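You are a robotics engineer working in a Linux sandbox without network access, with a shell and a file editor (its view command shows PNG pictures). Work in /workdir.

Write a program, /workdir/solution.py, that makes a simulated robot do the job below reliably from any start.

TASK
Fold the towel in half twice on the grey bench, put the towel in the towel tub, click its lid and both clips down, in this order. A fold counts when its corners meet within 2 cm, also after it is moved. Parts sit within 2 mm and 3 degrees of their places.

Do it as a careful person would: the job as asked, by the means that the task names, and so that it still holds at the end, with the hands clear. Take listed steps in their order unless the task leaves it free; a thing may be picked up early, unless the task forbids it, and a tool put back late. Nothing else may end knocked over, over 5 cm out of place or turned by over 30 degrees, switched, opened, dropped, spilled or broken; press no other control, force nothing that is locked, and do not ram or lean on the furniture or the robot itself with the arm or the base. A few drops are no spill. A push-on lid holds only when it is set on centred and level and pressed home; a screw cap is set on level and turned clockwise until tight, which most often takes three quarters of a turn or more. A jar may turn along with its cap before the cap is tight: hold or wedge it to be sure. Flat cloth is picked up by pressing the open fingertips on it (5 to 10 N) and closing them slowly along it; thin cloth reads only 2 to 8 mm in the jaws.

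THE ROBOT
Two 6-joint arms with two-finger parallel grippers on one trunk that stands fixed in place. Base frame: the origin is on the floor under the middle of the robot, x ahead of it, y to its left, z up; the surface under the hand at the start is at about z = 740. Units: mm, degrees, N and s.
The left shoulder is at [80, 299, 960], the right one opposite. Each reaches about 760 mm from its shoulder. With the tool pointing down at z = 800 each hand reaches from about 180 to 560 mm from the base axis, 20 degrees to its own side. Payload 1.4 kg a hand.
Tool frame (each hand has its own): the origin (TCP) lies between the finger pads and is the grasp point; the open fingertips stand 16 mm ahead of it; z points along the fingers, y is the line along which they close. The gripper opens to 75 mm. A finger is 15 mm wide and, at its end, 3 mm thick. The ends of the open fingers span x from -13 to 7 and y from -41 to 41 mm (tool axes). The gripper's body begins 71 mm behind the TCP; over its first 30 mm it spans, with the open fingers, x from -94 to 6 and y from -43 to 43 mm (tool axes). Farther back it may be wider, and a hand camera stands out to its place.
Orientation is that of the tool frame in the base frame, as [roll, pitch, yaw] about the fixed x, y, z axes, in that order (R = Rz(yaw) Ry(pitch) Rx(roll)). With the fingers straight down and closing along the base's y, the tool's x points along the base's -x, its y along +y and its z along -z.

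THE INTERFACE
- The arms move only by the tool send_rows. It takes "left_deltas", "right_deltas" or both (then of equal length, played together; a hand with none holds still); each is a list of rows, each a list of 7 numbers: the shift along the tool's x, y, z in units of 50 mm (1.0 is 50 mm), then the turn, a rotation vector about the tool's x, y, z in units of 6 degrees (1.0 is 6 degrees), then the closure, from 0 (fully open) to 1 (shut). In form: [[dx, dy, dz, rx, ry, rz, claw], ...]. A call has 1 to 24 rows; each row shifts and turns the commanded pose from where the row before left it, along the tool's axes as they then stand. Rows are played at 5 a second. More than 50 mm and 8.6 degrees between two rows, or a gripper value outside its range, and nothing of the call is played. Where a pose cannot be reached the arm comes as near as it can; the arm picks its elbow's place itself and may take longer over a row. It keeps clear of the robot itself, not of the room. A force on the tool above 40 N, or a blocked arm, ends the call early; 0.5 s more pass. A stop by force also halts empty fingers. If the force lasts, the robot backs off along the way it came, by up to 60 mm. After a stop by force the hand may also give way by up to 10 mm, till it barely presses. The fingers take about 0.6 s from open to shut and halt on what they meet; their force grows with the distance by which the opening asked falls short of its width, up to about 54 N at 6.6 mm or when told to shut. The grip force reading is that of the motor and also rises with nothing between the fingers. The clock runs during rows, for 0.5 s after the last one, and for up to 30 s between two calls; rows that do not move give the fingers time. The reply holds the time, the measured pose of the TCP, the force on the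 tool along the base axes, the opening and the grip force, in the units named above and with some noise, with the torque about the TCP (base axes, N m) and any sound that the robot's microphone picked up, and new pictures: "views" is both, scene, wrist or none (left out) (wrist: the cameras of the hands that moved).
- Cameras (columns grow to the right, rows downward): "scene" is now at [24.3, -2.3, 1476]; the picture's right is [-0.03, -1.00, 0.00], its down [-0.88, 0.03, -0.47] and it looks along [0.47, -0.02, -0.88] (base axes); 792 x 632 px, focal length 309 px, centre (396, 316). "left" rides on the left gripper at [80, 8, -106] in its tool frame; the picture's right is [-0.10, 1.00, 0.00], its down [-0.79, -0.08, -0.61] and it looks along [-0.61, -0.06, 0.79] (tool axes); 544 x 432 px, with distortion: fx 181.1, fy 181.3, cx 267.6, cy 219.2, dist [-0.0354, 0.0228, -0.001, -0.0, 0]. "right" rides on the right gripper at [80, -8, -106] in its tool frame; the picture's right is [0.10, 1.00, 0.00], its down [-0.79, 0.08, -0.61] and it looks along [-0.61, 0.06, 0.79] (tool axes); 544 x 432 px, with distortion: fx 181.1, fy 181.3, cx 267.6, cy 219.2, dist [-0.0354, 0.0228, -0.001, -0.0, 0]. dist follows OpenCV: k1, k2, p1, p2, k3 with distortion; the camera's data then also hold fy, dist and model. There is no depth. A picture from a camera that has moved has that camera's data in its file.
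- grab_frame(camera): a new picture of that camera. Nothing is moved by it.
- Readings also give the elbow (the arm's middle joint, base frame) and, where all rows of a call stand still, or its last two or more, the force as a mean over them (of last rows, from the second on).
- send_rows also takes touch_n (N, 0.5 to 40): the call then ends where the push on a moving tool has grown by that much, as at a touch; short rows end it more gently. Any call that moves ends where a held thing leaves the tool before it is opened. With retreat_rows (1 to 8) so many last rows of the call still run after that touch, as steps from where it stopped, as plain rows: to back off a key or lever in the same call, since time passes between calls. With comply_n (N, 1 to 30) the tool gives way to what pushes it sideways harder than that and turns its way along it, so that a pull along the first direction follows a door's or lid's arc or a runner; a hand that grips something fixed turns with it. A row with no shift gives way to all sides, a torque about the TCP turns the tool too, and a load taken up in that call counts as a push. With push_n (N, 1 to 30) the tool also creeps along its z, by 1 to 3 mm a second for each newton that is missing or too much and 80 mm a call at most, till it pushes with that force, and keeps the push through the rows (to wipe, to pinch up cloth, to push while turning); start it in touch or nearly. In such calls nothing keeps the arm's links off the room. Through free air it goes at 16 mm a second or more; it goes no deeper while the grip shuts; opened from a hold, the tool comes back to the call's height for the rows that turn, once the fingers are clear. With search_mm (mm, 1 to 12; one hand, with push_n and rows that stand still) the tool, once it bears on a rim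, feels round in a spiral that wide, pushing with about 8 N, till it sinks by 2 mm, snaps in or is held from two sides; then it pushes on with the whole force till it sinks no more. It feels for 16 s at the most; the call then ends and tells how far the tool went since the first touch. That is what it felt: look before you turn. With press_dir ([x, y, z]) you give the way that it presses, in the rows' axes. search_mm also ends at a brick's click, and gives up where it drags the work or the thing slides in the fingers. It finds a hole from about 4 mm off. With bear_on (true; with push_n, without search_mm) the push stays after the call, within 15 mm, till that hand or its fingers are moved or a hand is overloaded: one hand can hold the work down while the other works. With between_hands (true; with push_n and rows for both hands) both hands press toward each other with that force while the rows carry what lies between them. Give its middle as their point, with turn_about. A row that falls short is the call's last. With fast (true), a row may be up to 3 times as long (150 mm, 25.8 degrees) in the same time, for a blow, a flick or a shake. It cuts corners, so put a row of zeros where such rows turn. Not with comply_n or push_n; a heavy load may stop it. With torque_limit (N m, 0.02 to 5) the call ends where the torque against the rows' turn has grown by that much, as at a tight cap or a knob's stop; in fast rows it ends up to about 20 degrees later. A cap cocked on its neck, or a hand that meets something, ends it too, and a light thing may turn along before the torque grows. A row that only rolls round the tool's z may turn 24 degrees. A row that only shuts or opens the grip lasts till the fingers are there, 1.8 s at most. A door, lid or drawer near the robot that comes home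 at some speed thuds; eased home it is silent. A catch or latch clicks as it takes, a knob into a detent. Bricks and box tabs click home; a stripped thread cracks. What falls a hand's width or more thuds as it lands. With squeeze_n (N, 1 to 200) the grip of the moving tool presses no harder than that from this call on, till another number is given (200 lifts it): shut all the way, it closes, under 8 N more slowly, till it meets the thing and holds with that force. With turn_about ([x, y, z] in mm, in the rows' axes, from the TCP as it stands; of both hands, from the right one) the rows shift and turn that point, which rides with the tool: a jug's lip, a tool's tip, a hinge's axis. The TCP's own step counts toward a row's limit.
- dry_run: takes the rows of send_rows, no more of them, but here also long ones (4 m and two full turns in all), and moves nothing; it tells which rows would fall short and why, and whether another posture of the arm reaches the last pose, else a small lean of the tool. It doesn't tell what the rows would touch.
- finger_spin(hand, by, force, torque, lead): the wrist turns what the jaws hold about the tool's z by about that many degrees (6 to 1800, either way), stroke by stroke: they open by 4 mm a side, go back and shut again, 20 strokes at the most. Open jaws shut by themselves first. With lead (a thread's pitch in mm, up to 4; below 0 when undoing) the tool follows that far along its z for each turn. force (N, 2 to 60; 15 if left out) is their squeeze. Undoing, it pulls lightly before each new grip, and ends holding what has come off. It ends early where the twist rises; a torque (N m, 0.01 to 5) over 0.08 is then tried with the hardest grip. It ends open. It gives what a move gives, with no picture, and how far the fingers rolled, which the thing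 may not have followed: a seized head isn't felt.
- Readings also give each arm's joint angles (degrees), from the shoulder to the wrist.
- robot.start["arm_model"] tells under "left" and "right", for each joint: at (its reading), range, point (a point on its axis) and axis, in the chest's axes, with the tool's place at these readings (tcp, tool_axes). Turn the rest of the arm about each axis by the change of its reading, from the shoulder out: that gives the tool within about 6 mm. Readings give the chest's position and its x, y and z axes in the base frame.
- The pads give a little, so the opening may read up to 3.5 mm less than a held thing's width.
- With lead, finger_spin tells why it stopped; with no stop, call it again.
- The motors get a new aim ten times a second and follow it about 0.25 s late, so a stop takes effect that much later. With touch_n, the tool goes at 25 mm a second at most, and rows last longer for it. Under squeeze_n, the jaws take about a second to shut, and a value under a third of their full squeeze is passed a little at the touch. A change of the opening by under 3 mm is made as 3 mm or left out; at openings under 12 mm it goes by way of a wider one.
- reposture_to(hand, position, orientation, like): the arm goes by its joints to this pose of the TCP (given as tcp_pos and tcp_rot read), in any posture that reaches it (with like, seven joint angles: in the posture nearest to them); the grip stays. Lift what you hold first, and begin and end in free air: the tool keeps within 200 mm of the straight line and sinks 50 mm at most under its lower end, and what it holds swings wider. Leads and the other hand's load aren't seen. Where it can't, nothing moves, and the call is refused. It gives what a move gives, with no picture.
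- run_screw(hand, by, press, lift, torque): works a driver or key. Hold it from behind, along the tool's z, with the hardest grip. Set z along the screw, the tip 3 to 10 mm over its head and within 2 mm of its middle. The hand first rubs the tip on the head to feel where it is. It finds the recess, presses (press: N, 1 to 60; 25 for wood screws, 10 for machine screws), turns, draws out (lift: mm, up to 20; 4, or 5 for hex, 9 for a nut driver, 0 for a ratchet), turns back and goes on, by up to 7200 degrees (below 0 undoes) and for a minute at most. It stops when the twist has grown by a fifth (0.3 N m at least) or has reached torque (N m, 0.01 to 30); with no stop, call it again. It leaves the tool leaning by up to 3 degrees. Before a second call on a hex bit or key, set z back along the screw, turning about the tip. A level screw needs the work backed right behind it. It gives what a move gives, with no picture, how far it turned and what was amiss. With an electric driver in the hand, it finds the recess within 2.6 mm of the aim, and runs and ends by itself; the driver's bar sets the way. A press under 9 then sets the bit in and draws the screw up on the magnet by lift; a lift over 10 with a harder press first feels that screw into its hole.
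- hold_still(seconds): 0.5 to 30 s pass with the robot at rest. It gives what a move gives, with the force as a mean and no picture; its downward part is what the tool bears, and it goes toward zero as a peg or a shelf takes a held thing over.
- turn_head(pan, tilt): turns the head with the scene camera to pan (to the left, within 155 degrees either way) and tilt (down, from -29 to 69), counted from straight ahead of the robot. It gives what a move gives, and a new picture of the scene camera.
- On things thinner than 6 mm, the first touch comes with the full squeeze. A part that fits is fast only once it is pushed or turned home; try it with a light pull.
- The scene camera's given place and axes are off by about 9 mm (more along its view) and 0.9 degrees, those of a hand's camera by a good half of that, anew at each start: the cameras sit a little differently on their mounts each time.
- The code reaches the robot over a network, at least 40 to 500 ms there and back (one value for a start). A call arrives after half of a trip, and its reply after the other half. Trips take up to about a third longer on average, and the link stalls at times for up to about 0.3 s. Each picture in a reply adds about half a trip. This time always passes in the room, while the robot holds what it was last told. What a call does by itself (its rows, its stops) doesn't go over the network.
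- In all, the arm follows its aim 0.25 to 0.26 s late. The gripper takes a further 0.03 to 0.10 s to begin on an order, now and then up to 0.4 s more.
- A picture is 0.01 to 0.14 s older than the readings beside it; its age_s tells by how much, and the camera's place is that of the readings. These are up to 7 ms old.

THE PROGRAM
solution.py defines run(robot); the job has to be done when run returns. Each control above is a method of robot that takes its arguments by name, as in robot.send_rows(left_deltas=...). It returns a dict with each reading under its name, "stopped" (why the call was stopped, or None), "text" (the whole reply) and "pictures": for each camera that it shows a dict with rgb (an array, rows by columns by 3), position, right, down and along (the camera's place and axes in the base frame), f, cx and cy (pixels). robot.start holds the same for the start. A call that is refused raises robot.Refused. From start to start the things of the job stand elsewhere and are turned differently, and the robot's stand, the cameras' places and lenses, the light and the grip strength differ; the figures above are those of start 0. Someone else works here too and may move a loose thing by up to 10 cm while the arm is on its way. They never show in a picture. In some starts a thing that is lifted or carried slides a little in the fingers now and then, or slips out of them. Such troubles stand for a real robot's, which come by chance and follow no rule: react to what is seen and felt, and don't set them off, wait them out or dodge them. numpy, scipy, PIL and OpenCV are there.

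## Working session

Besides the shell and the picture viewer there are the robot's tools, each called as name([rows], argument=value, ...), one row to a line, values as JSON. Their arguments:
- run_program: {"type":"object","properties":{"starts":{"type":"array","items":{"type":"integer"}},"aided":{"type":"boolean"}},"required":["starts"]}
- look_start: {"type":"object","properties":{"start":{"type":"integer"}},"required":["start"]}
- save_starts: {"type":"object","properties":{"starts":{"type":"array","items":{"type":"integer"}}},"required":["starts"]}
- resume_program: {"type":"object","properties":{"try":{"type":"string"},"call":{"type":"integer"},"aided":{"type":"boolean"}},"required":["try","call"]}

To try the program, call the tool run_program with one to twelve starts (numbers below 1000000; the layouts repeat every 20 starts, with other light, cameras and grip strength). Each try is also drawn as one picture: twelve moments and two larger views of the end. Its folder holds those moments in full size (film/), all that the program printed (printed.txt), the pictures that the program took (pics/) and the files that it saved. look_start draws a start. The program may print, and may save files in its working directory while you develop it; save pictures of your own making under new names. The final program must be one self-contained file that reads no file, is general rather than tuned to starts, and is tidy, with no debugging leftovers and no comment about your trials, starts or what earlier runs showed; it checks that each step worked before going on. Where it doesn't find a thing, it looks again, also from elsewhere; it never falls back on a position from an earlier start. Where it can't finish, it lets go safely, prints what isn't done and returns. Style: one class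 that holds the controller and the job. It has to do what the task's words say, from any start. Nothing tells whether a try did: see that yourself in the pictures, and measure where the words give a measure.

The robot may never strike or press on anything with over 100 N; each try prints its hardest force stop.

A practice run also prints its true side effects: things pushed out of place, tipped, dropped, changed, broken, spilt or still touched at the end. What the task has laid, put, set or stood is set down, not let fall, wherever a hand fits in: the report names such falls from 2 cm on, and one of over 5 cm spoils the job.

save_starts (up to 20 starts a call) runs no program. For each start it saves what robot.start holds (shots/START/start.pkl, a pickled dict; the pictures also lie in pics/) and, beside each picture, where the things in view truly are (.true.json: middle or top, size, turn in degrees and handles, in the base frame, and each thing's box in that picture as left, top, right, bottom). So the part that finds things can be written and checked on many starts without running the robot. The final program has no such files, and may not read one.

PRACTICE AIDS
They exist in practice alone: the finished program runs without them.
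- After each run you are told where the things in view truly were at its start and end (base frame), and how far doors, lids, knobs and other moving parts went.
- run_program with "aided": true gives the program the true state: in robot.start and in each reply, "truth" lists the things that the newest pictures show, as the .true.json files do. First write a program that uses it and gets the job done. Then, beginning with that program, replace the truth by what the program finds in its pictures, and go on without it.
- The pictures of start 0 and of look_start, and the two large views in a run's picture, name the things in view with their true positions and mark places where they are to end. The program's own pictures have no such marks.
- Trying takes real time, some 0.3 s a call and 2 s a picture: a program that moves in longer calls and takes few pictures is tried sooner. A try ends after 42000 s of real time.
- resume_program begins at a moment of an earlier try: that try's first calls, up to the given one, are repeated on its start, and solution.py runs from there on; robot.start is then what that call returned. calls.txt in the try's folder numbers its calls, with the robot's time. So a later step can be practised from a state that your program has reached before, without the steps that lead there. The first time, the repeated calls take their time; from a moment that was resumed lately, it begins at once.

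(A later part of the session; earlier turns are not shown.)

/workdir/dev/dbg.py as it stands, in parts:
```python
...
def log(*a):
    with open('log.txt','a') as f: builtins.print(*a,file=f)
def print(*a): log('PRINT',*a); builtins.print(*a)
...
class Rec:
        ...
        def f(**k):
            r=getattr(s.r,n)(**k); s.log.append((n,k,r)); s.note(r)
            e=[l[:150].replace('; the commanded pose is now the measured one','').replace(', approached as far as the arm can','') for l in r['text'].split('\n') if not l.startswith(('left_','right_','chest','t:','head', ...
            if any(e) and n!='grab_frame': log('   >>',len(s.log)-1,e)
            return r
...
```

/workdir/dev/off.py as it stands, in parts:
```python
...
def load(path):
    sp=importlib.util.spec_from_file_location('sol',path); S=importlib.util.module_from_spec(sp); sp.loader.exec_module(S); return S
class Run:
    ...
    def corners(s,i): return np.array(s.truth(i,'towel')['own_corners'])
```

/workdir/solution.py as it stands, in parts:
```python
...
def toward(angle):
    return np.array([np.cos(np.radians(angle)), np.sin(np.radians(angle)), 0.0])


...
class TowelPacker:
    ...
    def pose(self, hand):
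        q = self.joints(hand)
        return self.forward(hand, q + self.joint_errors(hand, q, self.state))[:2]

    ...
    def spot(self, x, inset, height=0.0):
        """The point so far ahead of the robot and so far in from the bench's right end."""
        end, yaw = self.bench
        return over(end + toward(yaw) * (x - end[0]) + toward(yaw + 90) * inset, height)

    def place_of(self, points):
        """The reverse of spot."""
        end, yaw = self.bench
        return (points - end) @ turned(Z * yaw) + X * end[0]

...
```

```bash
cd /workdir/dev && sed -n 1,330p job.py
```

```text
    # ---- Finding things ----

    def find_lid(self, view, height=0.0):
        outlines = self.outlines(view, "blue", height + 10)
        if not outlines or not 0.6 < area(outlines[0]) / (LID_SIZE[0] * LID_SIZE[1]) < 1.4:
            return False
        centre, _, yaw = cv2.minAreaRect(np.float32(outlines[0][:, :2]))
        cam, yellow = self.camera(view), tint(view["image"], "yellow").clip(0, 1)
        clips = np.array([(side * x, y, 0) for side in (-1, 1) for x in range(110, 155, 4) for y in (-20, 0, 20)])
        yaw = max((yaw, yaw + 90), key=lambda a: sample(
            yellow, project(cam, clips @ turned(Z * a).T + over(centre, height + 12))).sum())
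        self.suppose("lid", (*centre, height, 0, 0, yaw))
        return self.refine(view, ("lid",), (4, 2, 2))

    def find_closed_lid(self, view):
        return self.find_lid(view, SEAT)

    def find_tub(self, view):
        """Find the white tub by its thin pale rim, with a darker wall below it."""
        cell, half = 2.5, 64
        grey = cv2.GaussianBlur(view["image"].min(2), (0, 0), 0.6)
        palest = np.clip((grey / cv2.dilate(grey + 1, np.ones((11, 11))) - 0.8) / 0.12, 0, 1) * (grey > 90)
        thin = np.clip(grey - cv2.GaussianBlur(grey, (0, 0), 1.6), 0, 8) * palest
        grid = np.stack(np.broadcast_arrays(*np.ogrid[150:1000:cell, -450:750:cell], BENCH + TUB_HEIGHT), -1)
        rim, wall = project(self.camera(view), [grid, grid - Z * 20])
        darker = 1 - sample(grey, wall) / (sample(grey, rim) + 1)
        plan = np.float32(sample(thin, rim) * np.clip(0.5 + 10 * darker, 0, 1))
        best, place = 1.2, None
        for yaw in np.arange(-45, 135, 2.0):
            ring = (rounded_rectangle(*TUB_RIM)[0] @ turned(Z * yaw).T)[:, 1::-1] / cell + half
            shape = cv2.polylines(np.zeros((2 * half + 1,) * 2, np.uint8), [np.int32(ring * 16)], True, 255, 1, cv2.LINE_AA, 4)
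            shape = shape.astype(np.float32) / float(shape.sum())
            _, score, _, (j, i) = cv2.minMaxLoc(cv2.filter2D(plan, -1, shape - cv2.GaussianBlur(shape, (0, 0), 3)))
            if score > best:
                best, place = score, np.r_[grid[i, j, :2], yaw]
        if place is None:
            return False
        self.suppose("tub", place)
        return self.refine(view, ("tub",), (3, 2, 1.5), 0.45)

    def find_towel(self, view):
        """Keep the towel's outline in this picture, also as a landmark for the hands' cameras."""
        found = patches(view, "green")
        if not found:
            return False
        outline = ndimage.gaussian_filter1d(found[0].astype(float), 3, axis=0, mode="wrap")
        chosen = np.linspace(1, len(outline) - 2, 90).astype(int)
        normals = unit(outline[chosen + 1] - outline[chosen - 1])[:, ::-1] * [-1, 1]
        pixels, good = colour_edges(view, outline[chosen], normals, 2, "green")
        self.tracing = view, pixels[good], normals[good]
        return good.sum() > 10

    def look_for(self, *things):
        """Find these things with the head's camera, turning the head where one is not seen."""
        ahead = np.array(self.robot.start["head pan, tilt"], float)
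        for k, turn in enumerate(((0, 0), (20, -8), (-20, -8), (0, 6), (0, -16))):
            if k:
                pan, tilt = np.clip(ahead + turn, (-150, 0), (150, 68)).tolist()
                self.reply = self.robot.turn_head(pan=pan, tilt=tilt)
            view = self.view("scene")
            things = [name for name in things if not getattr(self, "find_" + name)(view)]
            if not things:
                return
        raise RuntimeError("cannot find the " + " or the ".join(things))

    def find_bench_end(self, view, near):
        """Find the bench's right end, to the right of a point on its top, as the line where the picture turns dark."""
        cam, offsets = self.camera(view), np.arange(-10, 180.0)
        shade = np.log(cv2.GaussianBlur(view["image"].min(2), (0, 0), 0.7) + 10)
        best, bench = 0.05, None
        for yaw in np.arange(-10, 10.1, 0.25):
            grid = near + np.linspace(-140, 140, 29)[:, None, None] * toward(yaw) + offsets[:, None] * toward(yaw - 90)
            drop = -ndimage.gaussian_filter1d(sample(shade, project(cam, grid)), 1.2, axis=1, order=1)
            (offset,), (strength,) = peak(np.sort(drop, 0)[:20].mean(0, keepdims=True), offsets, 3)
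            if strength > best:
                beyond = max(0, (cam["p"] - near) @ toward(yaw - 90) - offset)
                side_face = beyond * BENCH_THICKNESS / (cam["p"][2] - BENCH)
                best, bench = strength, (near + toward(yaw - 90) * (offset - side_face), yaw)
        self.bench = bench or self.bench
        return self.bench is not None

    def spot(self, x, inset, height=0.0):
        """The point so far ahead of the robot and so far in from the bench's right end."""
        end, yaw = self.bench
        return over(end + toward(yaw) * (x - end[0]) + toward(yaw + 90) * inset, height)

    def place_of(self, points):
        """The reverse of spot."""
        end, yaw = self.bench
        return (points - end) @ turned(Z * yaw) + X * end[0]

    def near_limit(self):
        """How near to the robot the fingertips may work; the bench reaches at least as near as the lid does."""
        return max(NEAREST, self.homes["lid"][0][0] - LID_SIZE[1] / 2)

    def lid_outline(self):
        """The places on the bench of the corners of the lid and of its open clips."""
        lid, R = self.lid_pose()
        corners = [(a * x, b * y, 0) for a in (-1, 1) for b in (-1, 1) for x, y in (CLIP_END, np.array(LID_SIZE[:2]) / 2)]
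        return self.place_of(corners @ R.T + lid)

    def tub_lie(self):
        """The heading of the tub's length; and 1 where that runs across, or -1 where it runs away from the robot."""
        lengthwise = wrapped(heading(self.tub_pose()[1][:, 0]) - 45, 180) + 45
        return lengthwise, 1 if lengthwise > 45 else -1

    def see_towel(self, view, height=2.0):
        """All of the towel's outline that a picture shows; the fingertips' place where it shows none."""
        return np.concatenate(self.outlines(view, "green", height) or [[over(view["p"], height)]])

    def see_side(self, view, height=2.0):
        """The two corners of the towel on the camera's side of a hand, first the one toward the hand's y."""
        return corners_of(self.see_towel(view, height), heading(self.pose(view["name"])[1][:, 0]))[1:3]

    def survey(self):
        """Find everything, and learn how the cameras and the arms are off from seeing it three ways."""
        first_views = [self.view(hand, self.robot.start["pictures"][hand]) for hand in HANDS]
        self.park(*HANDS)
        self.look_for("lid", "tub", "towel")
        for view in first_views:
            self.refine(view, ("lid", "towel"), (40, 25, 15, 8, 4, 2), 0.1)
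        self.homes = dict(lid=self.lid_pose(), tub=self.tub_pose())

    # ---- The towel ----

    def press(self, **points):
        """Press the open fingertips on the cloth at these points."""
        self.move(15, **{hand: [dict(force=NO_FORCE), dict(p=over(self.aim[hand]["p"], 13)), dict(p=p + Z * 12),
                                dict(p=p + Z * 5), dict(p=p), dict(force=-Z * PINCH_FORCE)] for hand, p in points.items()})

    def pinch(self, *hands):
        """Close the pressing fingertips in small steps, and from rest at the last, so that the cloth is not jerked."""
        widest = self.aim[hands[0]]["opening"]
        steps = np.linspace(widest, 0, int(widest / 3.3), endpoint=False)[1:]
        self.move(**{hand: [dict(p=self.aim[hand]["p"] + Z * 0.6 * (1 - k % 2), opening=opening)
                            for k, opening in enumerate([*steps, steps[-1], steps[-1], 0])] for hand in hands})

    def pinch_place(self, hand):
        """Where on the towel's midline this hand pinches, and the midline's heading from there."""
        middle = self.sides[hand].mean(0)
        inward = heading(np.mean(list(self.sides.values()), (0, 1)) - middle)
        return over(middle + toward(inward) * PINCH_INSET, 1), inward

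    def hover(self, **rolls):
        """Bring these hands over their sides of the towel, so rolled. Gives their views."""
        goals = {}
        for hand, roll in rolls.items():
            p, inward = self.pinch_place(hand)
            goals[hand] = dict(self.waypoint(hand, p + Z * 50, inward, 0, roll), opening=PINCH_OPENING)
        self.travel(**goals)
        return {hand: self.view(hand) for hand in rolls}

    def see_sides(self, **rolls):
        self.sides.update({hand: self.see_side(view) for hand, view in self.hover(**rolls).items()})

    def approach_towel(self):
        """Bring the hands over the open towel, set their cameras by its outline, and find the bench's end."""
        for _ in range(3):
            corners = corners_of(self.see_towel(self.tracing[0]), 0)
            self.sides = {"right": corners[:2], "left": corners[2:]}
            if area(corners) > 0.75 * TOWEL[0] * TOWEL[1]:
                views = self.hover(left=0, right=0)
                if all(self.refine(view, ("towel",), (25, 15, 8, 4, 2), 0.15) for view in views.values()):
                    self.sides = {hand: self.see_side(view) for hand, view in views.items()}
                    if self.find_bench_end(views["right"], over(self.sides["right"].mean(0), 0)):
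                        return
            self.park(*HANDS)
            self.look_for("towel")
        raise RuntimeError("the towel does not lie open near the bench's end")

    def slack(self, hand):
        """How much of the towel's side lies in wrinkles."""
        return TOWEL[0] - np.linalg.norm(np.subtract(*self.sides[hand]))

    def drag_towel(self, hand, p, shift):
        """Drag the open towel under the fingertips from p by this shift, while the other hand makes room."""
        place, inward = self.pinch_place(hand)
        above = place + Z * 70
        R = self.attitude(hand, [above, p + Z * 70, p + shift + Z * 30], inward + 90 * SIDE[hand])
        paths = {other: dict(p=self.aim[other]["p"] + (-30, 140 * SIDE[other], 60)) for other in HANDS}
        paths[hand] = [dict(p=above, R=R, opening=FULL_OPENING), dict(p=p + Z * 70)]
        self.move(40, 8, hold=1, **paths)
        self.move(12, **{hand: [dict(p=p + Z * 10), dict(p=p), dict(force=-Z * 3), dict(force=unit(shift) * 2.5 - Z * 3),
                                dict(p=p + shift), dict(force=NO_FORCE), dict(p=p + shift + Z * 30)]})
        self.move(40, **{hand: dict(p=above)})

    def draw_near(self):
        """Drag the towel by its near hem where it lies too far off."""
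        near, far = np.mean([self.sides["right"], self.sides["left"][::-1]], 0)
        p = over(near + unit(far - near) * 25, 1)
        stroke = min((near[0] + far[0]) / 2 - TOWEL_REACH, p[0] - self.near_limit())
        if stroke > 30:
            self.drag_towel("right", p - Y * 20, -X * stroke)
            self.sides = {hand: side - X * (stroke - 12) for hand, side in self.sides.items()}
            self.see_sides(left=0, right=0)

    def can_drag(self, hand, p):
        """Whether the hand reaches this point on the bench, with the arm clear of the robot's trunk."""
        swing = heading(p - self.arms[hand]["points"][0])
        return p[0] > NEAREST - 5 and abs(swing) < 58 and self.reaches(hand, p + Z * 70, facing(0, 40))

    def smooth(self, side):
        """Draw the wrinkles out of one side of the towel by dragging its far or its near hem outward."""
        (middle, inward), slack = self.pinch_place(side), self.slack(side)
        ahead, middle = toward(inward + 90 * SIDE[side]), middle + toward(inward) * 70
        for hand in sorted(HANDS, key=lambda hand: hand != side):
            for outward in (ahead, -ahead) if middle[0] < TOWEL_REACH + 20 else (-ahead, ahead):
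                p, shift = middle + outward * ((TOWEL[0] - slack) / 2 - 25), outward * min(slack + 18, 50)
                if self.can_drag(hand, p + shift):
                    self.drag_towel(hand, p, shift)
                    self.sides[side] += outward * 20
                    return
        raise RuntimeError(f"cannot reach the hems to smooth the towel's {side} side")

    def see_pinch(self, hand):
        """How far the towel's side reaches from the pressing fingertips, along and against the hand's y;
        and how deep a notch it has there."""
        (tip, R), view = self.pose(hand), self.view(hand)
        height = tip[2] - BENCH - 1
        corners = self.sides[hand] = self.see_side(view, height)
        along, outward, outline = unit(corners[0] - corners[1]), heading(R[:, 0]), self.see_towel(view, height)
        margin = np.fmin.reduce([extent(outline, tip + along * k, outward, 4)[1] for k in range(-20, 21, 2)])
        return *np.abs((corners - tip) @ along), (corners.mean(0) - tip) @ toward(outward) - margin

    def press_midline(self):
        """Press the fingertips on the towel's midline, and set them down anew where they are seen to be off it."""
        points = {hand: self.pinch_place(hand)[0] for hand in HANDS}
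        for _ in range(3):
            if points:
                self.press(**points)
                seen = {hand: self.see_pinch(hand) for hand in points}
                points = {hand: over(points[hand] + self.aim[hand]["R"][:, 1] * np.clip((a - b) / 2, -20, 20), 1)
                          for hand, (a, b, _) in seen.items() if abs(a - b) > 5 and abs(a + b - TOWEL[0]) < 35}

    def pinch_midline(self):
        """Pinch up the towel half way along its left and its right side, in pleats that run straight to the hem.

        A hand that gathers too much of one half has dragged it with the lower fingertip: it is rolled the other way."""
        rolls = dict.fromkeys(HANDS, 0.0)
        for attempt in range(8):
            for _ in range(3):
                side = max(HANDS, key=self.slack)
                if self.slack(side) > 9:
                    self.smooth(side)
                    self.see_sides(**rolls)
            self.press_midline()
            self.pinch(*HANDS)
            neat = True
            for hand in HANDS:
                shortest = TOWEL[0] - self.slack(hand) - PINCH_OPENING + 2
                a, b, notch = self.see_pinch(hand)
                if self.opening(hand) < PLEAT or a + b < shortest or abs(a - b) > 11 or notch > 13 + attempt:
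                    rolls[hand], neat = rolls[hand] / 2 - 1.5 * np.sign(a - b), False
            if neat:
                return
            self.release(*HANDS, opening=55, lift=50)
            self.see_sides(**rolls)
        raise RuntimeError("cannot pinch up the middle of the towel")

    def first_fold(self):
        """Lift the towel by its midline, so that its halves hang together, and lay it down as a strip."""
        self.approach_towel()
        self.draw_near()
        self.pinch_midline()
        tips = {hand: self.place_of(self.pose(hand)[0]) for hand in HANDS}
        insets = {"right": PINCH_INSET - OVERHANG}
        insets["left"] = insets["right"] + np.linalg.norm(tips["left"] - tips["right"])
        start = self.near_limit()

        def at(hand, x, height, inset=None):
            p = self.spot(x, insets[hand] if inset is None else inset, height)
            return self.waypoint(hand, p, self.bench[1] - 90 * SIDE[hand])

        self.move(20, hold=1, **{hand: [dict(force=NO_FORCE), at(hand, x, 90, inset), at(hand, x - 25, 150, inset),
                                        at(hand, start, 155)] for hand, (x, inset, _) in tips.items()})
        self.move(14, **{hand: [at(hand, start + x, height) for x, height in ((15, 133), (65, 108), (163, 10), (173, 8))]
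                         for hand in HANDS})
        self.move(15, hold=1, **{hand: [dict(opening=30), {}, at(hand, start + 203, 14), at(hand, start + 203, 60)]
                                 for hand in HANDS})
        self.layers, self.hems = 2, (np.array([start + 110, -OVERHANG, 0]), 0)
        self.park("left")
        self.see_folded()

    def see_folded(self):
        """Check the folded towel's size, and keep the place and turn of its right end. Gives the place of its middle."""
        x, inset, _ = self.hems[0]
        self.travel(right=dict(self.waypoint("right", self.spot(x + 25, inset + 80, 110), self.bench[1]), opening=FULL_OPENING))
        middle, turn, (width, length) = box_round(self.place_of(self.see_towel(self.view("right"), 1.5 * self.layers)))
        stagger = 2 if self.layers == 2 else length - PACKET_LENGTH
        self.hems = middle + toward(turn + 90) * (stagger - length / 2), turn
        droops = middle[1] - length / 2 < -10
        if abs(width - TOWEL[0] / 2) > 28 or not (0.6 if droops else 0.84) < length * self.layers / 2 / TOWEL[1] < 1.16:
            raise RuntimeError("the corners of the towel do not meet")
        return middle

    def slide_folded(self, start, end, first_yaw, last_yaw):
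        """Slide the folded towel under the fingertips from one place to another, while the hand turns."""
        start, end = (self.spot(*place[:2], 1.5 * self.layers) for place in (start, end))
        way = [dict(p=p, R=facing(self.bench[1] + yaw)) for p, yaw in zip(np.linspace(start, end, 3), np.linspace(first_yaw, last_yaw, 3))]
        drag = unit(end - start) * SLIDE_FORCE / 2 / (1 + abs(last_yaw - first_yaw) / 45)
        self.move(20, 8, right=[dict(way[0], p=start + Z * 50), dict(p=start + Z * 15)])
        self.move(8, right=[way[0], dict(force=-Z * SLIDE_FORCE), dict(force=drag - Z * SLIDE_FORCE), *way[1:], {},
                            dict(force=NO_FORCE), dict(p=end + Z * 24)])

    def slide_to_edge(self, overhang=OVERHANG):
        """Slide the folded towel until its hems, on average, stand out so far over the bench's end, and square to it."""
        for _ in range(3):
            hems, turn = self.hems
            if abs(hems[1] + overhang) < 3.5 and abs(turn) < 4:
                return
            behind = max(overhang, -hems[1]) + FULL_OPENING / 2 + 16
            self.slide_folded(hems + toward(turn + 90) * behind - X * 5, (hems[0] - 5, behind - overhang + 1), turn, 0)
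            self.see_folded()

    def hem_way(self, *places, turn=0.0):
        """Waypoints for the hand that holds the hems, from places on the bench with a height and a roll each."""
        return [self.waypoint("right", self.spot(x, inset, height), self.bench[1] + turn, self.hem_tilt, roll)
                for x, inset, height, roll in places]

    def take_hems(self):
        """Grip all layers by their faces where they overhang the bench, and lift them a little.

        Gives how far ahead the hand is, and where it holds, from the middle of the hems."""

        def holds_all():
            return THICKNESS[self.layers][0] < self.opening("right") < THICKNESS[self.layers][1]

        for more, height in ((0, 2), (4, 0), (8, -3), (0, 0)):
            self.slide_to_edge(OVERHANG + more)
```

```bash
cd /workdir/dev && sed -n 330,640p job.py; cat dbg.py off.py
```

```text
            self.slide_to_edge(OVERHANG + more)
            hems, turn = self.hems
            x, yaw = hems[0] + HEM_GRIP[self.layers], self.bench[1] + turn
            p, outside = self.spot(x, -5, height), self.spot(x, -37, height)
            R = self.attitude("right", [p, outside], yaw, 15, 55)
            self.move(35, 8, right=[dict(p=outside + Z * 60, R=R, opening=FULL_OPENING), dict(p=outside)])
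            self.move(10, right=[dict(p=p - Z * 2), {}] + [dict(p=p - Z * opening / 30, opening=opening) for opening in (60, 48, 36, 24)])
            self.move(hold=4, squeeze=HEM_SQUEEZE, right=dict(opening=0))
            hold = (self.place_of(self.pose("right")[0]) - hems) @ turned(Z * turn)
            self.hem_tilt = np.degrees(np.arcsin(R[:, 2] @ toward(yaw)))
            if holds_all() and self.move(18, right=self.hem_way((x, 0, 25, 50))) and holds_all():
                return x, hold[:2]
            self.move(10, right=[dict(p=p + Z * 4, R=R), dict(opening=30), {}, dict(p=outside)])
            self.see_folded()
        raise RuntimeError("cannot grip all layers of the folded towel")

    def carry_hems(self, way, step=16, hold=0):
        if self.opening("right") < EMPTY or not self.move(step, hold=hold, right=way):
            raise RuntimeError("the towel slipped from the fingers")

    def second_fold(self):
        """Lift the strip's right end, which draws its left end near, and lay the one on the other."""
        x, (ahead, depth) = self.take_hems()
        self.carry_hems(self.hem_way((x, 12, 80, 30), (x, 5, 160, 15), (x, 0, 200, 10), (x, 45, 165, 0)), hold=1)
        outline = self.place_of(self.see_towel(self.view("right")))
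        middle, turn, size = box_round(outline[outline[:, 1] > outline[:, 1].max() - 80])
        left, short = toward(turn + 90), depth + 5.5 - LAYER_CREEP * self.tub_lie()[1]
        goal = middle + toward(turn) * ahead + left * (size[1] / 2 - short)

        def way(*places):
            return self.hem_way(*[(*(goal + left * along)[:2], height, roll) for along, height, roll in places], turn=turn)

        self.carry_hems(way((-95, 135, -15), (-45, 90, -28), (-14, 42, -30), (-5, 24, -26), (0, 13, -20)), hold=1)
        self.move(16, right=[dict(opening=16), dict(opening=30), {}, *way((8, 30, -20), (14, 60, -20))])
        self.layers, self.hems = 4, (goal - left * (PACKET_LENGTH - depth), turn)

    def turn_packet(self):
        """Turn the twice folded towel half round, so that its hems come to the bench's end."""
        middle = self.see_folded()
        self.slide_folded(middle, (middle[0], PACKET_LENGTH / 2 - OVERHANG), self.hems[1] + 100, -80)
        self.hems = np.array([middle[0], -OVERHANG, 0]), 0
        self.see_folded()

    def take_packet(self):
        """Take up the twice folded towel by its hems, and let it hang."""
        x, (_, depth) = self.take_hems()
        self.drape = PACKET_LENGTH - depth
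        self.carry_hems(self.hem_way((x, 22, 80, 25), (x, 90, 155, 0), (x, 120, self.drape + 30, 0), (x, 90, self.drape + 85, 0)))

    def lay_packet(self):
        """Set the hanging towel's fold down at one end of the tub and draw the rest down toward the other."""

        def at(along, height, roll=0):
            lengthwise, side = self.tub_lie()
            yaw = lengthwise - 90 * side
            p = over(self.tub_pose()[0] + toward(lengthwise) * along + toward(yaw) * (HEM_GRIP[4] - 5), height)
            choices = [facing(yaw, self.hem_tilt, side * angle) for angle in np.arange(roll, 50, 5)]
            return dict(p=p, R=next((R for R in choices if self.reaches("right", p, R)), choices[0]))

        drape, end, aside = self.drape, 105 - self.drape, self.aim["right"]
        self.move(22, 6, hold=2, right=at(55, drape + 85))
        if not self.refine(self.view("scene"), ("tub",), (3, 2, 1.5), 0.35):
            self.move(22, 6, right=aside)
            self.look_for("tub")
            self.move(22, 6, hold=2, right=at(55, drape + 85))
        self.carry_hems([at(65, drape + 42), at(102, drape + 22), at(100, drape + 10), at(42, drape - 28, 15),
                         at(end + 40, 80, 36), at(end + 11, 40, 36), at(end + 4, 24, 28), at(end, 13, 20)], 14)
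        self.move(12, right=[dict(opening=16), dict(opening=30), {}, at(end - 8, 30, 20), at(end - 14, 60, 20), at(end - 14, 100, 20)])

    # ---- The tub ----

    def take_tub(self):
        """Grip the tub's left wall."""

        def at_wall(height, inward=0):
            rim, R = self.tub_pose()
            yaw = wrapped(heading(R[:, 0]), 90)
            half = np.abs(toward(yaw + 90) @ R[:, :2]) @ TUB_RIM[:2] / 2
            p = rim + toward(yaw + 90) * half - toward(yaw) * 30 - Z * 24
            return dict(p=p + Z * height - toward(yaw + 90) * inward, R=self.attitude("left", [p, p + Z * 100], yaw, 15))

        for _ in range(4):
            self.travel(left=dict(at_wall(100, 60), opening=45))
            if self.refine(self.view("left"), ("tub",), (14, 8, 4, 2), 0.35):
                self.move(20, hold=1, left=[at_wall(50), at_wall(10), at_wall(0), {}, dict(opening=0)])
                if EMPTY < self.opening("left") < 10:
                    return
            self.release("left")
            self.park("left")
            self.look_for("tub", "lid")
        raise RuntimeError("cannot grip the tub")

    def fetch_tub(self):
        """Slide the held tub round the lid to where both hands reach it."""
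        (rim, R), (tip, hand_R), taken = self.tub_pose(), self.pose("left"), self.lid_outline()
        turn = turned(Z * wrapped(self.bench[1] - heading(R[:, 0]), 90))
        half = np.abs(turned(Z * -self.bench[1]) @ turn @ R)[:2, :2] @ (CLIP_PIVOT[0], TUB_RIM[1] / 2 + 2)
        x, inset, _ = self.place_of(rim)
        lane = max(x - 8, min(x + 8, taken[:, 0].max() + half[0] + 8))
        goal = (max(380, self.homes["lid"][0][0] + 10),
                max(half[1] + 10, min(taken[:, 1].min() - half[1] - 20, self.place_of(Y * -30)[1])))
        self.move(18, 4, hold=1, left=[dict(p=self.spot(*place, TUB_HEIGHT) + turn @ (tip - rim), R=turn @ hand_R)
                                       for place in ((lane, inset - 50), (lane, goal[1]), goal)])
        new_tip, new_R = self.pose("left")
        turn = turned(Z * turn_of(new_R @ hand_R.T)[2])
        self.suppose("tub", (*(new_tip + turn @ (rim - tip))[:2], heading(turn @ R[:, 0])), (8, 8, 4))
        self.release("left", opening=30, lift=100)
        seen = self.refine(self.view("left"), ("tub",), (18, 10, 4, 2), 0.3)
        self.park("left")
        if not (seen and self.refine(self.view("scene"), ("tub",), (3, 2, 1.5), 0.35)):
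            self.look_for("tub")

    def pack(self):
        """Put the folded towel in the tub."""
        self.turn_packet()
        self.slide_to_edge()
        self.look_for("tub", "lid")
        self.take_tub()
        self.take_packet()
        self.fetch_tub()
        self.lay_packet()
        self.park("right")
        view = self.view("scene")
        self.suppose("tub", self.state[self.slots["tub"]], (6, 6, 3))
        if not self.refine(view, ("tub",), (4, 2, 1.5), 0.55):
            self.look_for("tub")
        rim, R = self.tub_pose()
        if not (np.abs((self.see_towel(view, 12) - rim) @ R)[:, :2] < np.array(TUB_RIM[:2]) / 2 + 8).all():
            raise RuntimeError("the towel does not lie inside the tub")

    # ---- The lid ----

    def lid_turn(self, R):
        """The turn, mostly none or a quarter to the left, that brings the lid in line with these axes."""
        return wrapped(heading(R[:, 0]) - heading(self.lid_pose()[1][:, 0]) - 45, 180) + 45

    def take_handle(self, yaw, goal, goal_R):
        """Grip the lid's handle with the hand's heading nearest to yaw, tilted so that it can bring it to the goal."""
        there = self.attitude("left", [over(goal, SEAT + HANDLE_GRIP + 30)], yaw + self.lid_turn(goal_R), 20)
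        tilt = np.degrees(np.arccos(-there[2, 2]))
        for height in (110, 0):
            lid, lid_R = self.lid_pose()
            quarters = round((yaw - heading(lid_R[:, 0])) / 90)
            p, R = lid + lid_R[:, 2] * HANDLE_GRIP, lid_R @ facing(90 * quarters, tilt)
            if height:
                self.travel(left=dict(p=p + Z * height, R=R, opening=FULL_OPENING if quarters % 2 else 45))
                if not self.refine(self.view("left"), ("lid",), (14, 8, 4, 2)):
                    return False
        self.move(20, left=[dict(p=p + Z * 35, R=R), dict(p=p + Z * 10), dict(p=p), {}, {}, dict(opening=0)])
        tip, R = self.pose("left")
        self.grip = R.T @ (lid - tip), R.T @ lid_R
        if self.opening("left") > 10 and self.see_held_lid("left"):
            return np.linalg.norm(self.grip[0]) < HANDLE_GRIP + 8
        return False

    def see_held_lid(self, *cameras):
        """Measure how the lid sits in the hand."""
        tip, hand_R = self.pose("left")
        p, R = tip + hand_R @ self.grip[0], hand_R @ self.grip[1]
        yaw = heading(R[:, 0])
        self.suppose("lid", (*(p - Z * BENCH), *turn_of(R @ turned(-Z * yaw))[:2], yaw), (4, 4, 3, 2, 2, 2))
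        shares = [self.refine(self.view(name), ("lid",), (4, 2, 2) if name == "scene" else (24, 14, 8, 4, 2), 0.15)
                  for name in cameras]
        p, R = self.lid_pose()
        self.grip, self.held = (hand_R.T @ (p - tip), hand_R.T @ R), (p, R, self.aim["left"])
        return any(shares)

    def carry_lid(self, p, R):
        """The waypoint that brings the held lid from where it was last seen to this pose."""
        lid, lid_R, aim = self.held
        return dict(p=p + R @ lid_R.T @ (aim["p"] - lid), R=R @ lid_R.T @ aim["R"])

    def set_lid(self):
        """Carry the held lid over the tub, centre it by sight, and press it on. True where it snapped home."""
        rim, R = self.tub_pose()
        seat, (lid, lid_R) = over(rim, SEAT), self.lid_pose()
        R = turned(Z * (heading(lid_R[:, 0]) + self.lid_turn(R)))
        if not self.move(20, 6, hold=2, left=[self.carry_lid(over(lid, SEAT + 35), turned(Z * heading(lid_R[:, 0]))),
                                              self.carry_lid(seat + Z * 35, R), self.carry_lid(seat + Z * 25, R)]):
            return False
        for height in (17, 15):
            if not (self.see_held_lid("left", "scene") and self.move(8, hold=1, left=self.carry_lid(seat + Z * height, R))):
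                return False
        self.heard = ""
        self.move(4, left=[self.carry_lid(seat, R), dict(force=-Z * 2)])
        for radius in (6, 12):
            if "snap" not in self.heard:
                self.move(left=[self.carry_lid(seat + toward(angle) * radius, R) for angle in range(0, 400, 40)]
                          + [self.carry_lid(seat, R)])
        for force in (12, 25):
            self.move(left=dict(force=-Z * force))
            if "snap" in self.heard:
                break
        self.move(left=dict(force=-Z))
        return self.see_held_lid("left", "scene") and "snap" in self.heard

    def put_lid_on(self):
        for _ in range(6):
            rest = self.lid_pose()
            if self.take_handle(-90, *self.tub_pose()):
                if self.set_lid():
                    return
                if self.opening("left") > 10:
                    lid, R = self.lid_pose()
                    self.move(20, 6, left=[self.carry_lid(over(lid, SEAT + 35), R),
                                           self.carry_lid(over(rest[0], SEAT + 35), rest[1]), self.carry_lid(*rest)])
            self.release("left")
            self.park("left")
            self.look_for("lid", "tub")
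        raise RuntimeError("the lid does not snap onto the tub")

    def slide_tub(self, yaw, *places):
        """Slide the closed tub by its handle through these places, turning it to yaw on the way to the first."""
        R = turned(Z * yaw)
        self.move(14, 5, hold=1, left=[self.carry_lid(over(place, SEAT), R) for place in places])
        self.see_held_lid("left")
        self.release("left", lift=110)

    def see_closed_lid(self, hand):
        x, y, *_, yaw = self.state[self.slots["lid"]]
        self.suppose("lid", (x, y, SEAT, 0, 0, yaw), (8, 8, 0.1, 0.05, 0.05, 4))
        return self.refine(self.view(hand), ("lid",), (20, 10, 4, 2))

    def close_clip(self, hand, force):
        """Sweep the clip on this hand's side down with one fingertip, bear on the lid with the other, and squeeze.

        True where it clicked."""
        side, opening, lid = SIDE[hand], 58.0, self.lid_pose()[0]
        lookout = self.waypoint(hand, lid + Y * side * 40 + Z * 130, self.bench[1], 20)
        self.travel(**{hand: dict(lookout, opening=opening)})
        if not self.see_closed_lid(hand):
            self.park(hand)
            self.look_for("closed_lid")
            return False
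        lid, R = self.lid_pose()
        yaw, roll = wrapped(heading(R[:, 0]) + 90, 180), -30.0 * side
        outward = toward(yaw + 90 * side)
        pivot = lid + outward * CLIP_PIVOT[0] + Z * CLIP_PIVOT[1] - facing(yaw, 0, roll)[:, 1] * side * opening / 2
        points = [pivot + outward * out + Z * up for out, up in ((22, 55), (22, 15), (22, -4), (18, -15), (11, -23))]
        self.heard = ""
        self.move(30, 8, **{hand: [dict(p=points[0] + Z * 20, R=self.attitude(hand, points, yaw, 10, roll)), dict(p=points[0])]})
        self.move(6, squeeze=200, **{hand: [dict(p=p) for p in points[1:]] + [dict(force=-Z * force)]})
        for squeeze in (8, 14, 20, 26):
            if "click" not in self.heard:
                self.move(**{hand: [dict(opening=opening - squeeze, p=points[-1] + Z * 0.5 * (k % 2)) for k in range(3)]})
        self.move(30, 8, **{hand: [dict(opening=opening + 10), {}, dict(force=NO_FORCE), dict(p=points[0] + Z * 40)]})
        return "click" in self.heard

    def close_clips(self):
        """Bring the tub in front of the robot, with a clip to either side, and close them."""
        (lid, R), (x, y, _) = self.lid_pose(), self.homes["lid"][0]
        yaw = heading(R[:, 0])
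        self.slide_tub(yaw + wrapped(self.bench[1] + 135 - yaw, 180) - 45, (max(410, x + 40), min(y - 50, 100)))
        self.see_closed_lid("left")
        for hand in HANDS:
            if not any(self.close_clip(hand, force) for force in (16, 20, 24, 28)):
                raise RuntimeError(f"the {hand} clip does not click down")
            self.park(hand)

    def return_tub(self):
        """Slide the closed tub back to where it stood, a finger's width short of the wall."""
        home, R = self.homes["tub"]
        home = home - toward(self.bench[1]) * 10
        for _ in range(3):
            if self.take_handle(-self.lid_turn(R), home, R):
                lid, lid_R = self.lid_pose()
                self.slide_tub(heading(lid_R[:, 0]) + self.lid_turn(R), (home[0] - 70, lid[1]), (home[0] - 20, home[1]), home)
                return
            self.release("left")
            self.park("left")
            self.look_for("closed_lid")
        raise RuntimeError("cannot grip the lid's handle")

    # ---- The job ----

    def give_up(self):
        """Set down whatever is held, let go, and take the hands away."""
        for hand in HANDS:
            try:
                if self.aim[hand]["opening"] == 0 and self.opening(hand) > EMPTY:
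                    tip = self.pose(hand)[0]
                    self.move(15, **{hand: dict(p=over(tip, min(tip[2] - BENCH, 30)), force=NO_FORCE)})
                self.release(hand)
                self.park(hand)
            except (RuntimeError, self.robot.Refused) as trouble:
                print(f"The {hand} hand could not be taken away: {trouble}")

    def run(self):
        steps = [("find the things", self.survey), ("fold the towel once", self.first_fold),
                 ("fold it again", self.second_fold), ("put it in the tub", self.pack),
                 ("click the lid on", self.put_lid_on), ("click both clips down", self.close_clips),
                 ("slide the tub back", self.return_tub)]
        for k, (_, step) in enumerate(steps):
            try:
                step()
            except (RuntimeError, self.robot.Refused) as trouble:
                print(f"Stopped: {trouble}. Not done: {', '.join(name for name, _ in steps[k:])}.")
                self.give_up()
                return
        self.park(*HANDS)
        print("The towel lies folded in the tub, and the lid and both clips are down.")


def run(robot):
    TowelPacker(robot).run()


import pickle,time,builtins,traceback,sys
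np.set_printoptions(precision=1,suppress=True,linewidth=200)
def log(*a):
    with open('log.txt','a') as f: builtins.print(*a,file=f)
def print(*a): log('PRINT',*a); builtins.print(*a)
def short(v):
    if isinstance(v,dict): return v.get('name') or '{'+' '.join(k+':'+short(x) for k,x in v.items())+'}'
    if isinstance(v,(tuple,list)): return '('+' '.join(map(short,v))+')'
    if isinstance(v,np.ndarray): return short(v.tolist()) if v.size<13 else 'arr'
    if isinstance(v,(float,np.floating)): return '%.2f'%v if abs(v)<1 else '%.1f'%v if abs(v)<30 else '%.0f'%v
    return str(v)
class Rec:
    def __init__(s,r): s.r=r; s.start=dict(r.start); s.start.setdefault('arm_model',ARM0); s.Refused=r.Refused; s.log=[('start',{},s.start)]; s.truth={}; s.note(s.start)
    def note(s,r):
        for x in r.get('truth') or []: s.truth[x['name']]=x
    def __getattr__(s,n):
        def f(**k):
            r=getattr(s.r,n)(**k); s.log.append((n,k,r)); s.note(r)
            e=[l[:150].replace('; the commanded pose is now the measured one','').replace(', approached as far as the arm can','') for l in r['text'].split('\n') if not l.startswith(('left_','right_','chest','t:','head','stops so')) and 'joints allow' not in l]
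            if any(e) and n!='grab_frame': log('   >>',len(s.log)-1,e)
            return r
        return f
class Exp(TowelPacker):
    EXTRA={}
    def __init__(s,robot):
        super().__init__(Rec(robot)); s.t0=time.time(); s.snaps={}; s.last={}
    def tell(s):
        T=s.robot.truth; o={}
        if 'towel' in T:
            c=np.array(T['towel']['own_corners']); d=lambda i,j:int(np.linalg.norm(c[i]-c[j]))
            o['tw']='d %d %d %d %d x%d c0%s c3%s top %d'%(d(0,1),d(3,2),d(0,3),d(1,2),max(d(0,2),d(1,3)),short(c[0]),short(c[3]),T['towel']['top_z'])
        if 'towel tub' in T: t=T['towel tub']; o['tub']='tub'+short(t['centre']+[t['yaw'],t['tilt']])
        if all(k in T for k in('towel tub','blue tub lid','left tub clip','right tub clip')):
            l,a,c=[T[k] for k in('blue tub lid','left tub clip','right tub clip')]; m=(np.array(a['pivot'])+c['pivot'])/2; r=m-[*t['centre'][:2],799]
            o['lid']=('lid-tub'+short([*r,wrapped(l['yaw']-t['yaw'],180),l['tilt']]) if np.linalg.norm(r)<60 else 'lid'+short([*m,l['yaw'],l['tilt']]))+' clips %.0f %.0f'%(a['now'],c['now'])
        out=[v for k,v in o.items() if s.last.get(k)!=v]; s.last=o; return ' '.join(out)
    def move(s,*a,**k):
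        r=super().move(*a,**k); f=sys._getframe(1); hs=[h for h in HANDS if h in k]
        while f.f_code.co_name in('travel','g','carry_hems'): f=f.f_back
        name=f.f_code.co_name
        for c in s.EXTRA.get(name,()): s.robot.grab_frame(camera=c)
        s.snaps[len(s.robot.log)-1]=pickle.dumps({k:v for k,v in s.__dict__.items() if k not in('robot','reply','snaps','tracing','t0','last')})
        log('#%d t%.0f r%.0f %s'%(len(s.robot.log)-1,s.reply['t'],time.time()-s.t0,name),'' if r else 'LOST',*['%s%s e%.0f o%.1f'%(h[0],short(s.pose(h)[0]-Z*740),np.linalg.norm(s.pose(h)[0]-s.aim[h]['p']),s.opening(h)) for h in hs],'|',s.tell())
        return r
def wrap(n,show):
    def g(s,*a,**k):
        r=getattr(TowelPacker,n)(s,*a,**k); log('   ',n,show(s,a,r)); return r
    setattr(Exp,n,g)
wrap('refine',lambda s,a,r:short((a[0],a[1],r))+''.join(short(s.state[s.slots[t]]) for t in a[1] if t!='towel'))
wrap('see_pinch',lambda s,a,r:short((a[0],r,s.opening(a[0]))))
wrap('see_side',lambda s,a,r:short((a[0],np.linalg.norm(r[0]-r[1]))))
wrap('find_bench_end',lambda s,a,r:short(s.bench))
wrap('see_folded',lambda s,a,r:short(s.hems))
_box=box_round
def box_round(o):
    r=_box(o); log('    box',short(r)); return r
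wrap('take_hems',lambda s,a,r:short(r))
wrap('take_packet',lambda s,a,r:short((s.drape,s.hem_tilt)))
def run(robot):
    b=Exp(robot)
    try:
        variant(b); b.run()
        if b.robot.truth: b.robot.grab_frame(camera='scene'); b.last={}; log('END',b.tell())
    except Exception as e: log(traceback.format_exc()); print('CRASH',repr(e)[:200])
    finally: b.save()
Exp.save=lambda s:pickle.dump((s.robot.log,s.snaps),open('log.pkl','wb'))
import pickle,numpy as np,sys,importlib.util
np.set_printoptions(precision=1,suppress=True,linewidth=200)
def load(path):
    sp=importlib.util.spec_from_file_location('sol',path); S=importlib.util.module_from_spec(sp); sp.loader.exec_module(S); return S
class Run:
    def __init__(s,S,d):
        s.L,s.snaps=pickle.load(open(f'/workdir/runs/{d}/log.pkl','rb')); s.start=s.L[0][2]; s.Refused=Exception; s.b=S.TowelPacker(s)
    def at(s,i):
        s.b.reply=next(r for n,_,r in s.L[i::-1] if n!='grab_frame')
    def view(s,i,name=None):
        s.at(i); P=s.L[i][2]['pictures']; name=name or list(P)[0]; return s.b.view(name,P[name])
    def truth(s,i,name):
        return next(x for _,_,r in s.L[i::-1] for x in r.get('truth') or [] if x['name']==name and 'centre' in x)
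    def corners(s,i): return np.array(s.truth(i,'towel')['own_corners'])
```

```bash
cd /workdir/dev && python3 n2.py 034; sed -n '/first_fold/,/take_tub/p' ../runs/034_start118/log.txt | cut -c1-190
```

```text
start lie | F1 | folded spread (side out) | turned | in tub | end | grips z/opening | slides
 107 a |  6  8 | 16 ( -3  -6) | 19 ( -4  -4) | 16 ( -7  10) | 15 top 21 | 9/3.1 8/5.5 | 0 2 pinches 2
 118 x |  9 11 | 23 (  6  -9) | 26 (  6  -8) | 28 (  8 -16) | 28 top 25 | 3/2.8 5/4.5 | 2 2 pinches 1
 120 x |  9  5 | 16 ( -4   2) | 20 ( -4   4) | 16 ( -2  -6) | 17 top 19 | 7/3.2 6/5.5 | 1 2 pinches 1
 122 x |  7  9 |  8 (  2   2) | 11 (  1   3) | 15 (  4  -4) | 15 top 21 | 10/2.9 10/4.9 | 1 1 pinches 1
123 -
 125 a |  8 10 | 17 ( -1  -8) | 19 ( -1  -7) | 11 ( -3   4) | 11 top 21 | 4/3.0 5/4.8 | 3 1 pinches 1
 126 a |  6  5 |  8 ( -3  -2) | 12 ( -4  -1) | 10 ( -6   4) | 10 top 18 | 10/3.0 10/5.1 | 0 1 pinches 1
 129 x |  9 10 | 17 ( -0  -6) | 19 ( -1  -4) | 25 (  1 -13) | 24 top 22 | 4/2.6 3/2.9 6/4.5 | 1 1 pinches 1
 132 x |  6  7 | 10 (  0  -1) | 10 (  0  -0) | 18 (  2  -6) | 17 top 21 | 4/2.9 5/4.1 | 1 1 pinches 3
 133 a |  5  6 | 15 ( -2  -8) | 14 ( -2  -6) |  6 ( -3   0) |  6 top 19 | 3/2.9 7/4.7 | 3 2 pinches 1
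 135 a |  9  7 | 23 ( -2 -16) | 25 ( -4 -14) | 13 ( -2  -3) | 11 top 22 | 5/3.0 7/5.5 | 3 1 pinches 1
 137 x |  7  8 | 13 (  2  -4) | 15 (  2  -3) | 25 (  8 -14) | 26 top 21 | 6/3.1 6/4.8 | 2 1 pinches 1
#20 t45 r430 first_fold  l(293 93 154) e1 o2.0 r(294 -182 156) e2 o2.0 | d 8 13 355 354 x359 c0(294 -224 762) c3(292 131 756) top 910
#21 t49 r482 first_fold  l(465 93 12.5) e5 o2.0 r(467 -180 10.3) e2 o2.0 | d 9 10 357 355 x363 c0(336 -228 739) c3(330 129 741) top 767
#22 t52 r499 first_fold  l(495 95 56) e4 o30.0 r(496 -179 56) e4 o30.0 | d 9 11 356 355 x363 c0(333 -228 738) c3(327 128 741) top 756
#23 t57 r510 park  l(261 559 240) e2 o30.0 | 
#24 t61 r519 see_folded  r(428 -139 108) e3 o75.0 | 
    box ((405 153 3.0) 1.2 (156 361))
    see_folded ((409 -25.2 3.0) 1.2)
#26 t63 r525 slide_folded  r(402 -147 20.3) e2 o75.0 | 
#27 t67 r553 slide_folded  r(400 -140 25.2) e4 o75.0 | d 9 12 354 353 x361 c0(335 -225 741) c3(325 129 741) top 756
#28 t69 r557 see_folded  r(432 -145 112) e3 o75.0 | 
    box ((406 156 3.0) 1.5 (155 360))
    see_folded ((410 -21.8 3.0) 1.5)
#30 t70 r562 slide_folded  r(404 -146 20.0) e2 o75.0 | 
#31 t74 r587 slide_folded  r(402 -142 24.6) e4 o75.0 | d 10 12 354 352 x361 c0(338 -224 742) c3(324 130 741) top 756
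#32 t76 r592 see_folded  r(433 -140 113) e4 o75.0 | 
    box ((407 158 3.0) 2.2 (155 360))
    see_folded ((414 -20.6 3.0) 2.2)
#34 t78 r599 take_hems  r(403 -237 2.7) e2 o75.0 | 
#35 t82 r607 take_hems  r(403 -205 -0.52) e2 o24.1 | 
#36 t85 r632 take_hems  r(404 -205 2.8) e2 o2.8 | d 9 12 353 353 x360 c0(337 -223 748) c3(324 130 741) top 756
#37 t86 r643 take_hems  r(403 -201 24.3) e1 o2.8 | d 10 12 351 352 x358 c0(337 -221 764) c3(324 130 741) top 775
    take_hems (404 (-9.7 17.4))
#38 t90 r687 second_fold  r(401 -157 165) e3 o2.8 | d 8 12 255 259 x261 c0(330 -169 913) c3(322 20.0 741) top 916
    box ((404 189 2.0) 1.9 (154 79))
#40 t94 r733 second_fold  r(392 8.3 18.2) e5 o3.1 | d 14 11 5 22 x14 c0(322 23.0 747) c3(323 21.0 742) top 765
#41 t97 r758 second_fold  r(392 20.2 61) e3 o30.2 | d 14 12 3 23 x13 c0(321 26.0 742) c3(323 24.0 741) top 766
#42 t99 r765 see_folded  r(422 -70 108) e3 o75.0 | 
    box ((405 141 6.0) 2.4 (153 184))
    see_folded ((408 58 6.0) 2.4)
#44 t103 r775 slide_folded  r(404 -59 23.7) e3 o75.0 | 
#46 t112 r901 slide_folded  r(400 -130 27.6) e5 o75.0 | d 16 11 3 24 x14 c0(483 -216 742) c3(481 -214 741) top 767
#47 t116 r909 see_folded  r(429 -139 112) e2 o75.0 | 
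    box ((408 70 6.0) 1.7 (151 180))
    see_folded ((410 -14.5 6.0) 1.7)
#49 t118 r916 slide_folded  r(401 -144 21.8) e2 o75.0 | 
#50 t121 r949 slide_folded  r(402 -147 28.2) e3 o75.0 | d 16 12 3 26 x15 c0(484 -222 738) c3(482 -220 737) top 764
#51 t123 r953 see_folded  r(434 -136 111) e1 o75.0 | 
    box ((412 65 6.0) -0.23 (151 181))
    see_folded ((412 -19.3 6.0) -0.23)
    refine (scene (tub) 0.83)(649 415 80)
    refine (scene (lid) 0.82)(393 353 -0.00 -0.00 0.00 91)
#54 t128 r970 take_tub  l(630 473 135) e2 o44.8 | 
```

```bash
cd /workdir/dev && cat > n3.py <<'EOF'
# decomposition of the corners' offsets
import sys,re,glob,pickle,numpy as np
from scipy.spatial.distance import pdist
print('start lie | after F1: c0-c1, c3-c2 (x y) | at grip: same, z of c0 c1 | hanging c0-c1 c3-c2 | folded: c0 c1 c2 c3 about mean')
for b in sys.argv[1:]:
  for d in sorted(glob.glob(f'/workdir/runs/{b}_start*'),key=lambda d:int(d.split('start')[1])):
    s=int(d.split('start')[1]); L=pickle.load(open(d+'/log.pkl','rb'))[0]; txt=open(d+'/log.txt').read()
    def T(i,n='towel'): return next(x for _,_,r in L[i::-1] for x in r.get('truth') or [] if x['name']==n)
    def I(n): return [int(m) for m in re.findall(r'#(\d+) t\d+ r\d+ %s '%n,txt)]
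    def C(i): return np.array(T(i)['own_corners'])
    if not I('second_fold'): print(s,'-'); continue
    along=s%20 in(5,6,7,8,11,13,14,15); k=I('second_fold')
    o='%4d %s'%(s,'xa'[along]); f=lambda v:'(%3.0f %3.0f)'%tuple(v[:2])
    c=C(I('first_fold')[-1]); o+=' | '+f(c[0]-c[1])+f(c[3]-c[2])
    c=C(k[0]-2); o+=' | '+f(c[0]-c[1])+f(c[3]-c[2])+' z%3.0f %3.0f'%(c[0][2]-740,c[1][2]-740)
    c=C(k[0]); o+=' | '+f(c[3]-c[2])
    c=C(k[-1]); o+=' | '+''.join(f(v) for v in c-c.mean(0))
    c=C(len(L)-1); o+=' | '+''.join(f(v) for v in c-c.mean(0))
    print(o)
EOF
python3 n3.py 034
```

```text
start lie | after F1: c0-c1, c3-c2 (x y) | at grip: same, z of c0 c1 | hanging c0-c1 c3-c2 | folded: c0 c1 c2 c3 about mean
 107 a | ( -4  -4)( -7  -5) | ( -5  -3)( -6  -5) z  9   4 | ( -7  -5) | (  2   3)(  2  -8)(  2   6)( -4  -0) | ( -3   7)( -4   3)(  0  -6)(  7  -5)
 118 x | ( -4  -8)( -9  -7) | ( -5  -7)(-10  -7) z  8   3 | ( -9  -8) | ( -4   2)( -2 -12)(  8   8)( -2   0) | (  4   0)(  3  16)( -9 -10)(  1  -6)
 120 x | ( -5  -3)( -4  -4) | ( -7  -1)( -4  -4) z  7   1 | ( -4  -4) | ( -1   3)(  6  -1)( -0   1)( -4  -3) | (  2   0)( -3   5)( -1  -5)(  3  -1)
 122 x | ( -4  -5)( -8  -5) | ( -6  -3)( -8  -5) z 11   7 | ( -7  -6) | ( -2   4)(  0  -2)(  4   1)( -3  -4) | (  2  -4)(  4   7)( -6  -3)(  2  -1)
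123 -
 125 a | ( -4  -7)( -9  -5) | ( -5  -5)( -9  -4) z  9   5 | ( -9  -5) | ( -1   2)(  2 -10)(  4   6)( -5   2) | (  0   5)( -4  -1)( -2  -2)(  6  -3)
 126 a | ( -5  -3)( -5  -3) | ( -6  -2)( -5  -3) z  6   4 | ( -5  -3) | (  0   2)(  2  -4)(  0   3)( -4  -0) | ( -1   2)( -5   1)(  1  -1)(  4  -2)
 129 x | ( -6  -6)( -8  -6) | ( -6  -5)( -8  -6) z  7   3 | ( -8  -6) | ( -0   4)(  1  -9)(  4   6)( -4  -0) | (  0  -0)(  1  13)( -5  -9)(  4  -3)
 132 x | ( -2  -4)( -5  -5) | ( -2  -4)( -5  -5) z  6   4 | ( -5  -6) | ( -0   3)( -0  -4)(  3   3)( -2  -2) | (  1  -2)(  1   7)( -4  -8)(  3   2)
 133 a | ( -3  -4)( -5  -4) | ( -4  -3)( -5  -4) z  6   2 | ( -5  -4) | (  2   1)(  0  -8)(  1   6)( -3   2) | ( -2   2)( -0  -2)( -2   0)(  4  -0)
 135 a | ( -7  -6)( -6  -5) | ( -8  -6)( -6  -5) z  6   2 | ( -7  -6) | ( -2  -3)(  5 -13)(  2  10)( -4   5) | (  2   4)( -4  -5)( -2   1)(  4   1)
 137 x | ( -3  -6)( -7  -4) | ( -5  -4)( -8  -4) z 12   6 | ( -7  -4) | ( -2   3)( -1  -7)(  5   4)( -3   0) | (  4   1)(  4  13)( -8  -9)(  0  -6)
```

```bash
cd /workdir/dev && cat > n4.py <<'EOF'
# error budget of the second fold
import sys,re,glob,pickle,numpy as np
from off import *
S=load('/workdir/solution.py')
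print('start lie gripz | bench err | depth seen, true (c0 c1), held | left end seen - true mean, moved | hand-goal | flap laid, freed | out')
for b in sys.argv[1:]:
  for d in sorted(glob.glob(f'/workdir/runs/{b}_start*'),key=lambda d:int(d.split('start')[1])):
    s=int(d.split('start')[1]); R=Run(S,d.split('/')[-1]); L=R.L; txt=open(d+'/log.txt').read(); B=R.b
    def I(n): return [int(m) for m in re.findall(r'#(\d+) t\d+ r\d+ %s '%n,txt)]
    if not I('second_fold'): print(s,'-'); continue
    def at(i):
        B.__dict__.update(pickle.loads(R.snaps[i])); R.at(i); return B.place_of(B.pose('right')[0]),B.place_of(R.corners(i))
    k=I('second_fold'); along=s%20 in(5,6,7,8,11,13,14,15)
    h,c=at(k[0]-2); turn=B.hems[1]; l=S.toward(turn+90)
    depth=(h-B.hems[0])@l
    bt=next(x for x in L[0][2]['truth'] if 'bench' in x['name']) if any('bench' in x['name'] for x in L[0][2]['truth']) else None
    be=B.spot(400,0)[1]-((bt.get('top') or bt.get('centre'))[1]-655) if bt else np.nan
    o='%4d %s %4.1f | %4.1f | %4.1f, %4.1f %4.1f'%(s,'xa'[along],h[2],be,depth,(h-c[0])@l,(h-c[1])@l)
    h,c=at(k[0]); m=re.search(r'second_fold .*\n +box \(\((\S+) (\S+) \S+\) (\S+) \((\S+) (\S+)\)',txt); mx,my,t,w,ln=map(float,m.groups())
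    l=S.toward(t+90); end=np.array([mx,my,0])@l+ln/2; e0=(c[2]+c[3])@l/2
    h1,c1=at(k[1]); aim=B.place_of(B.aim['right']['p']); h2,c2=at(k[2])
    o+=' | %4.1f, %4.1f %4.1f | %4.1f z%4.1f | %4.1f %4.1f, %4.1f %4.1f | %4.1f  turn %.1f %.1f'%(end-e0,(c1[2]+c1[3])@l/2-e0,(c2[2]+c2[3])@l/2-e0,(h1-aim)@l,h1[2],(c1[0]-h1)@l,(c1[1]-h1)@l,(c2[0]-h1)@l,(c2[1]-h1)@l,(c2[0]+c2[1]-c2[2]-c2[3])@l/2,turn,t)
    print(o)
EOF
python3 n4.py 034
```

```text
start lie gripz | bench err | depth seen, true (c0 c1), held | left end seen - true mean, moved | hand-goal | flap laid, freed | outTraceback (most recent call last):
  File "/workdir/dev/n4.py", line 19, in <module>
    h,c=at(k[0]); m=re.search(r'second_fold .*\n +box \(\((\S+) (\S+) \S+\) (\S+) \((\S+) (\S+)\)',txt); mx,my,t,w,ln=map(float,m.groups())
                                                                                                         ^^^^^^^^^^^^
ValueError: could not convert string to float: '79)'
```

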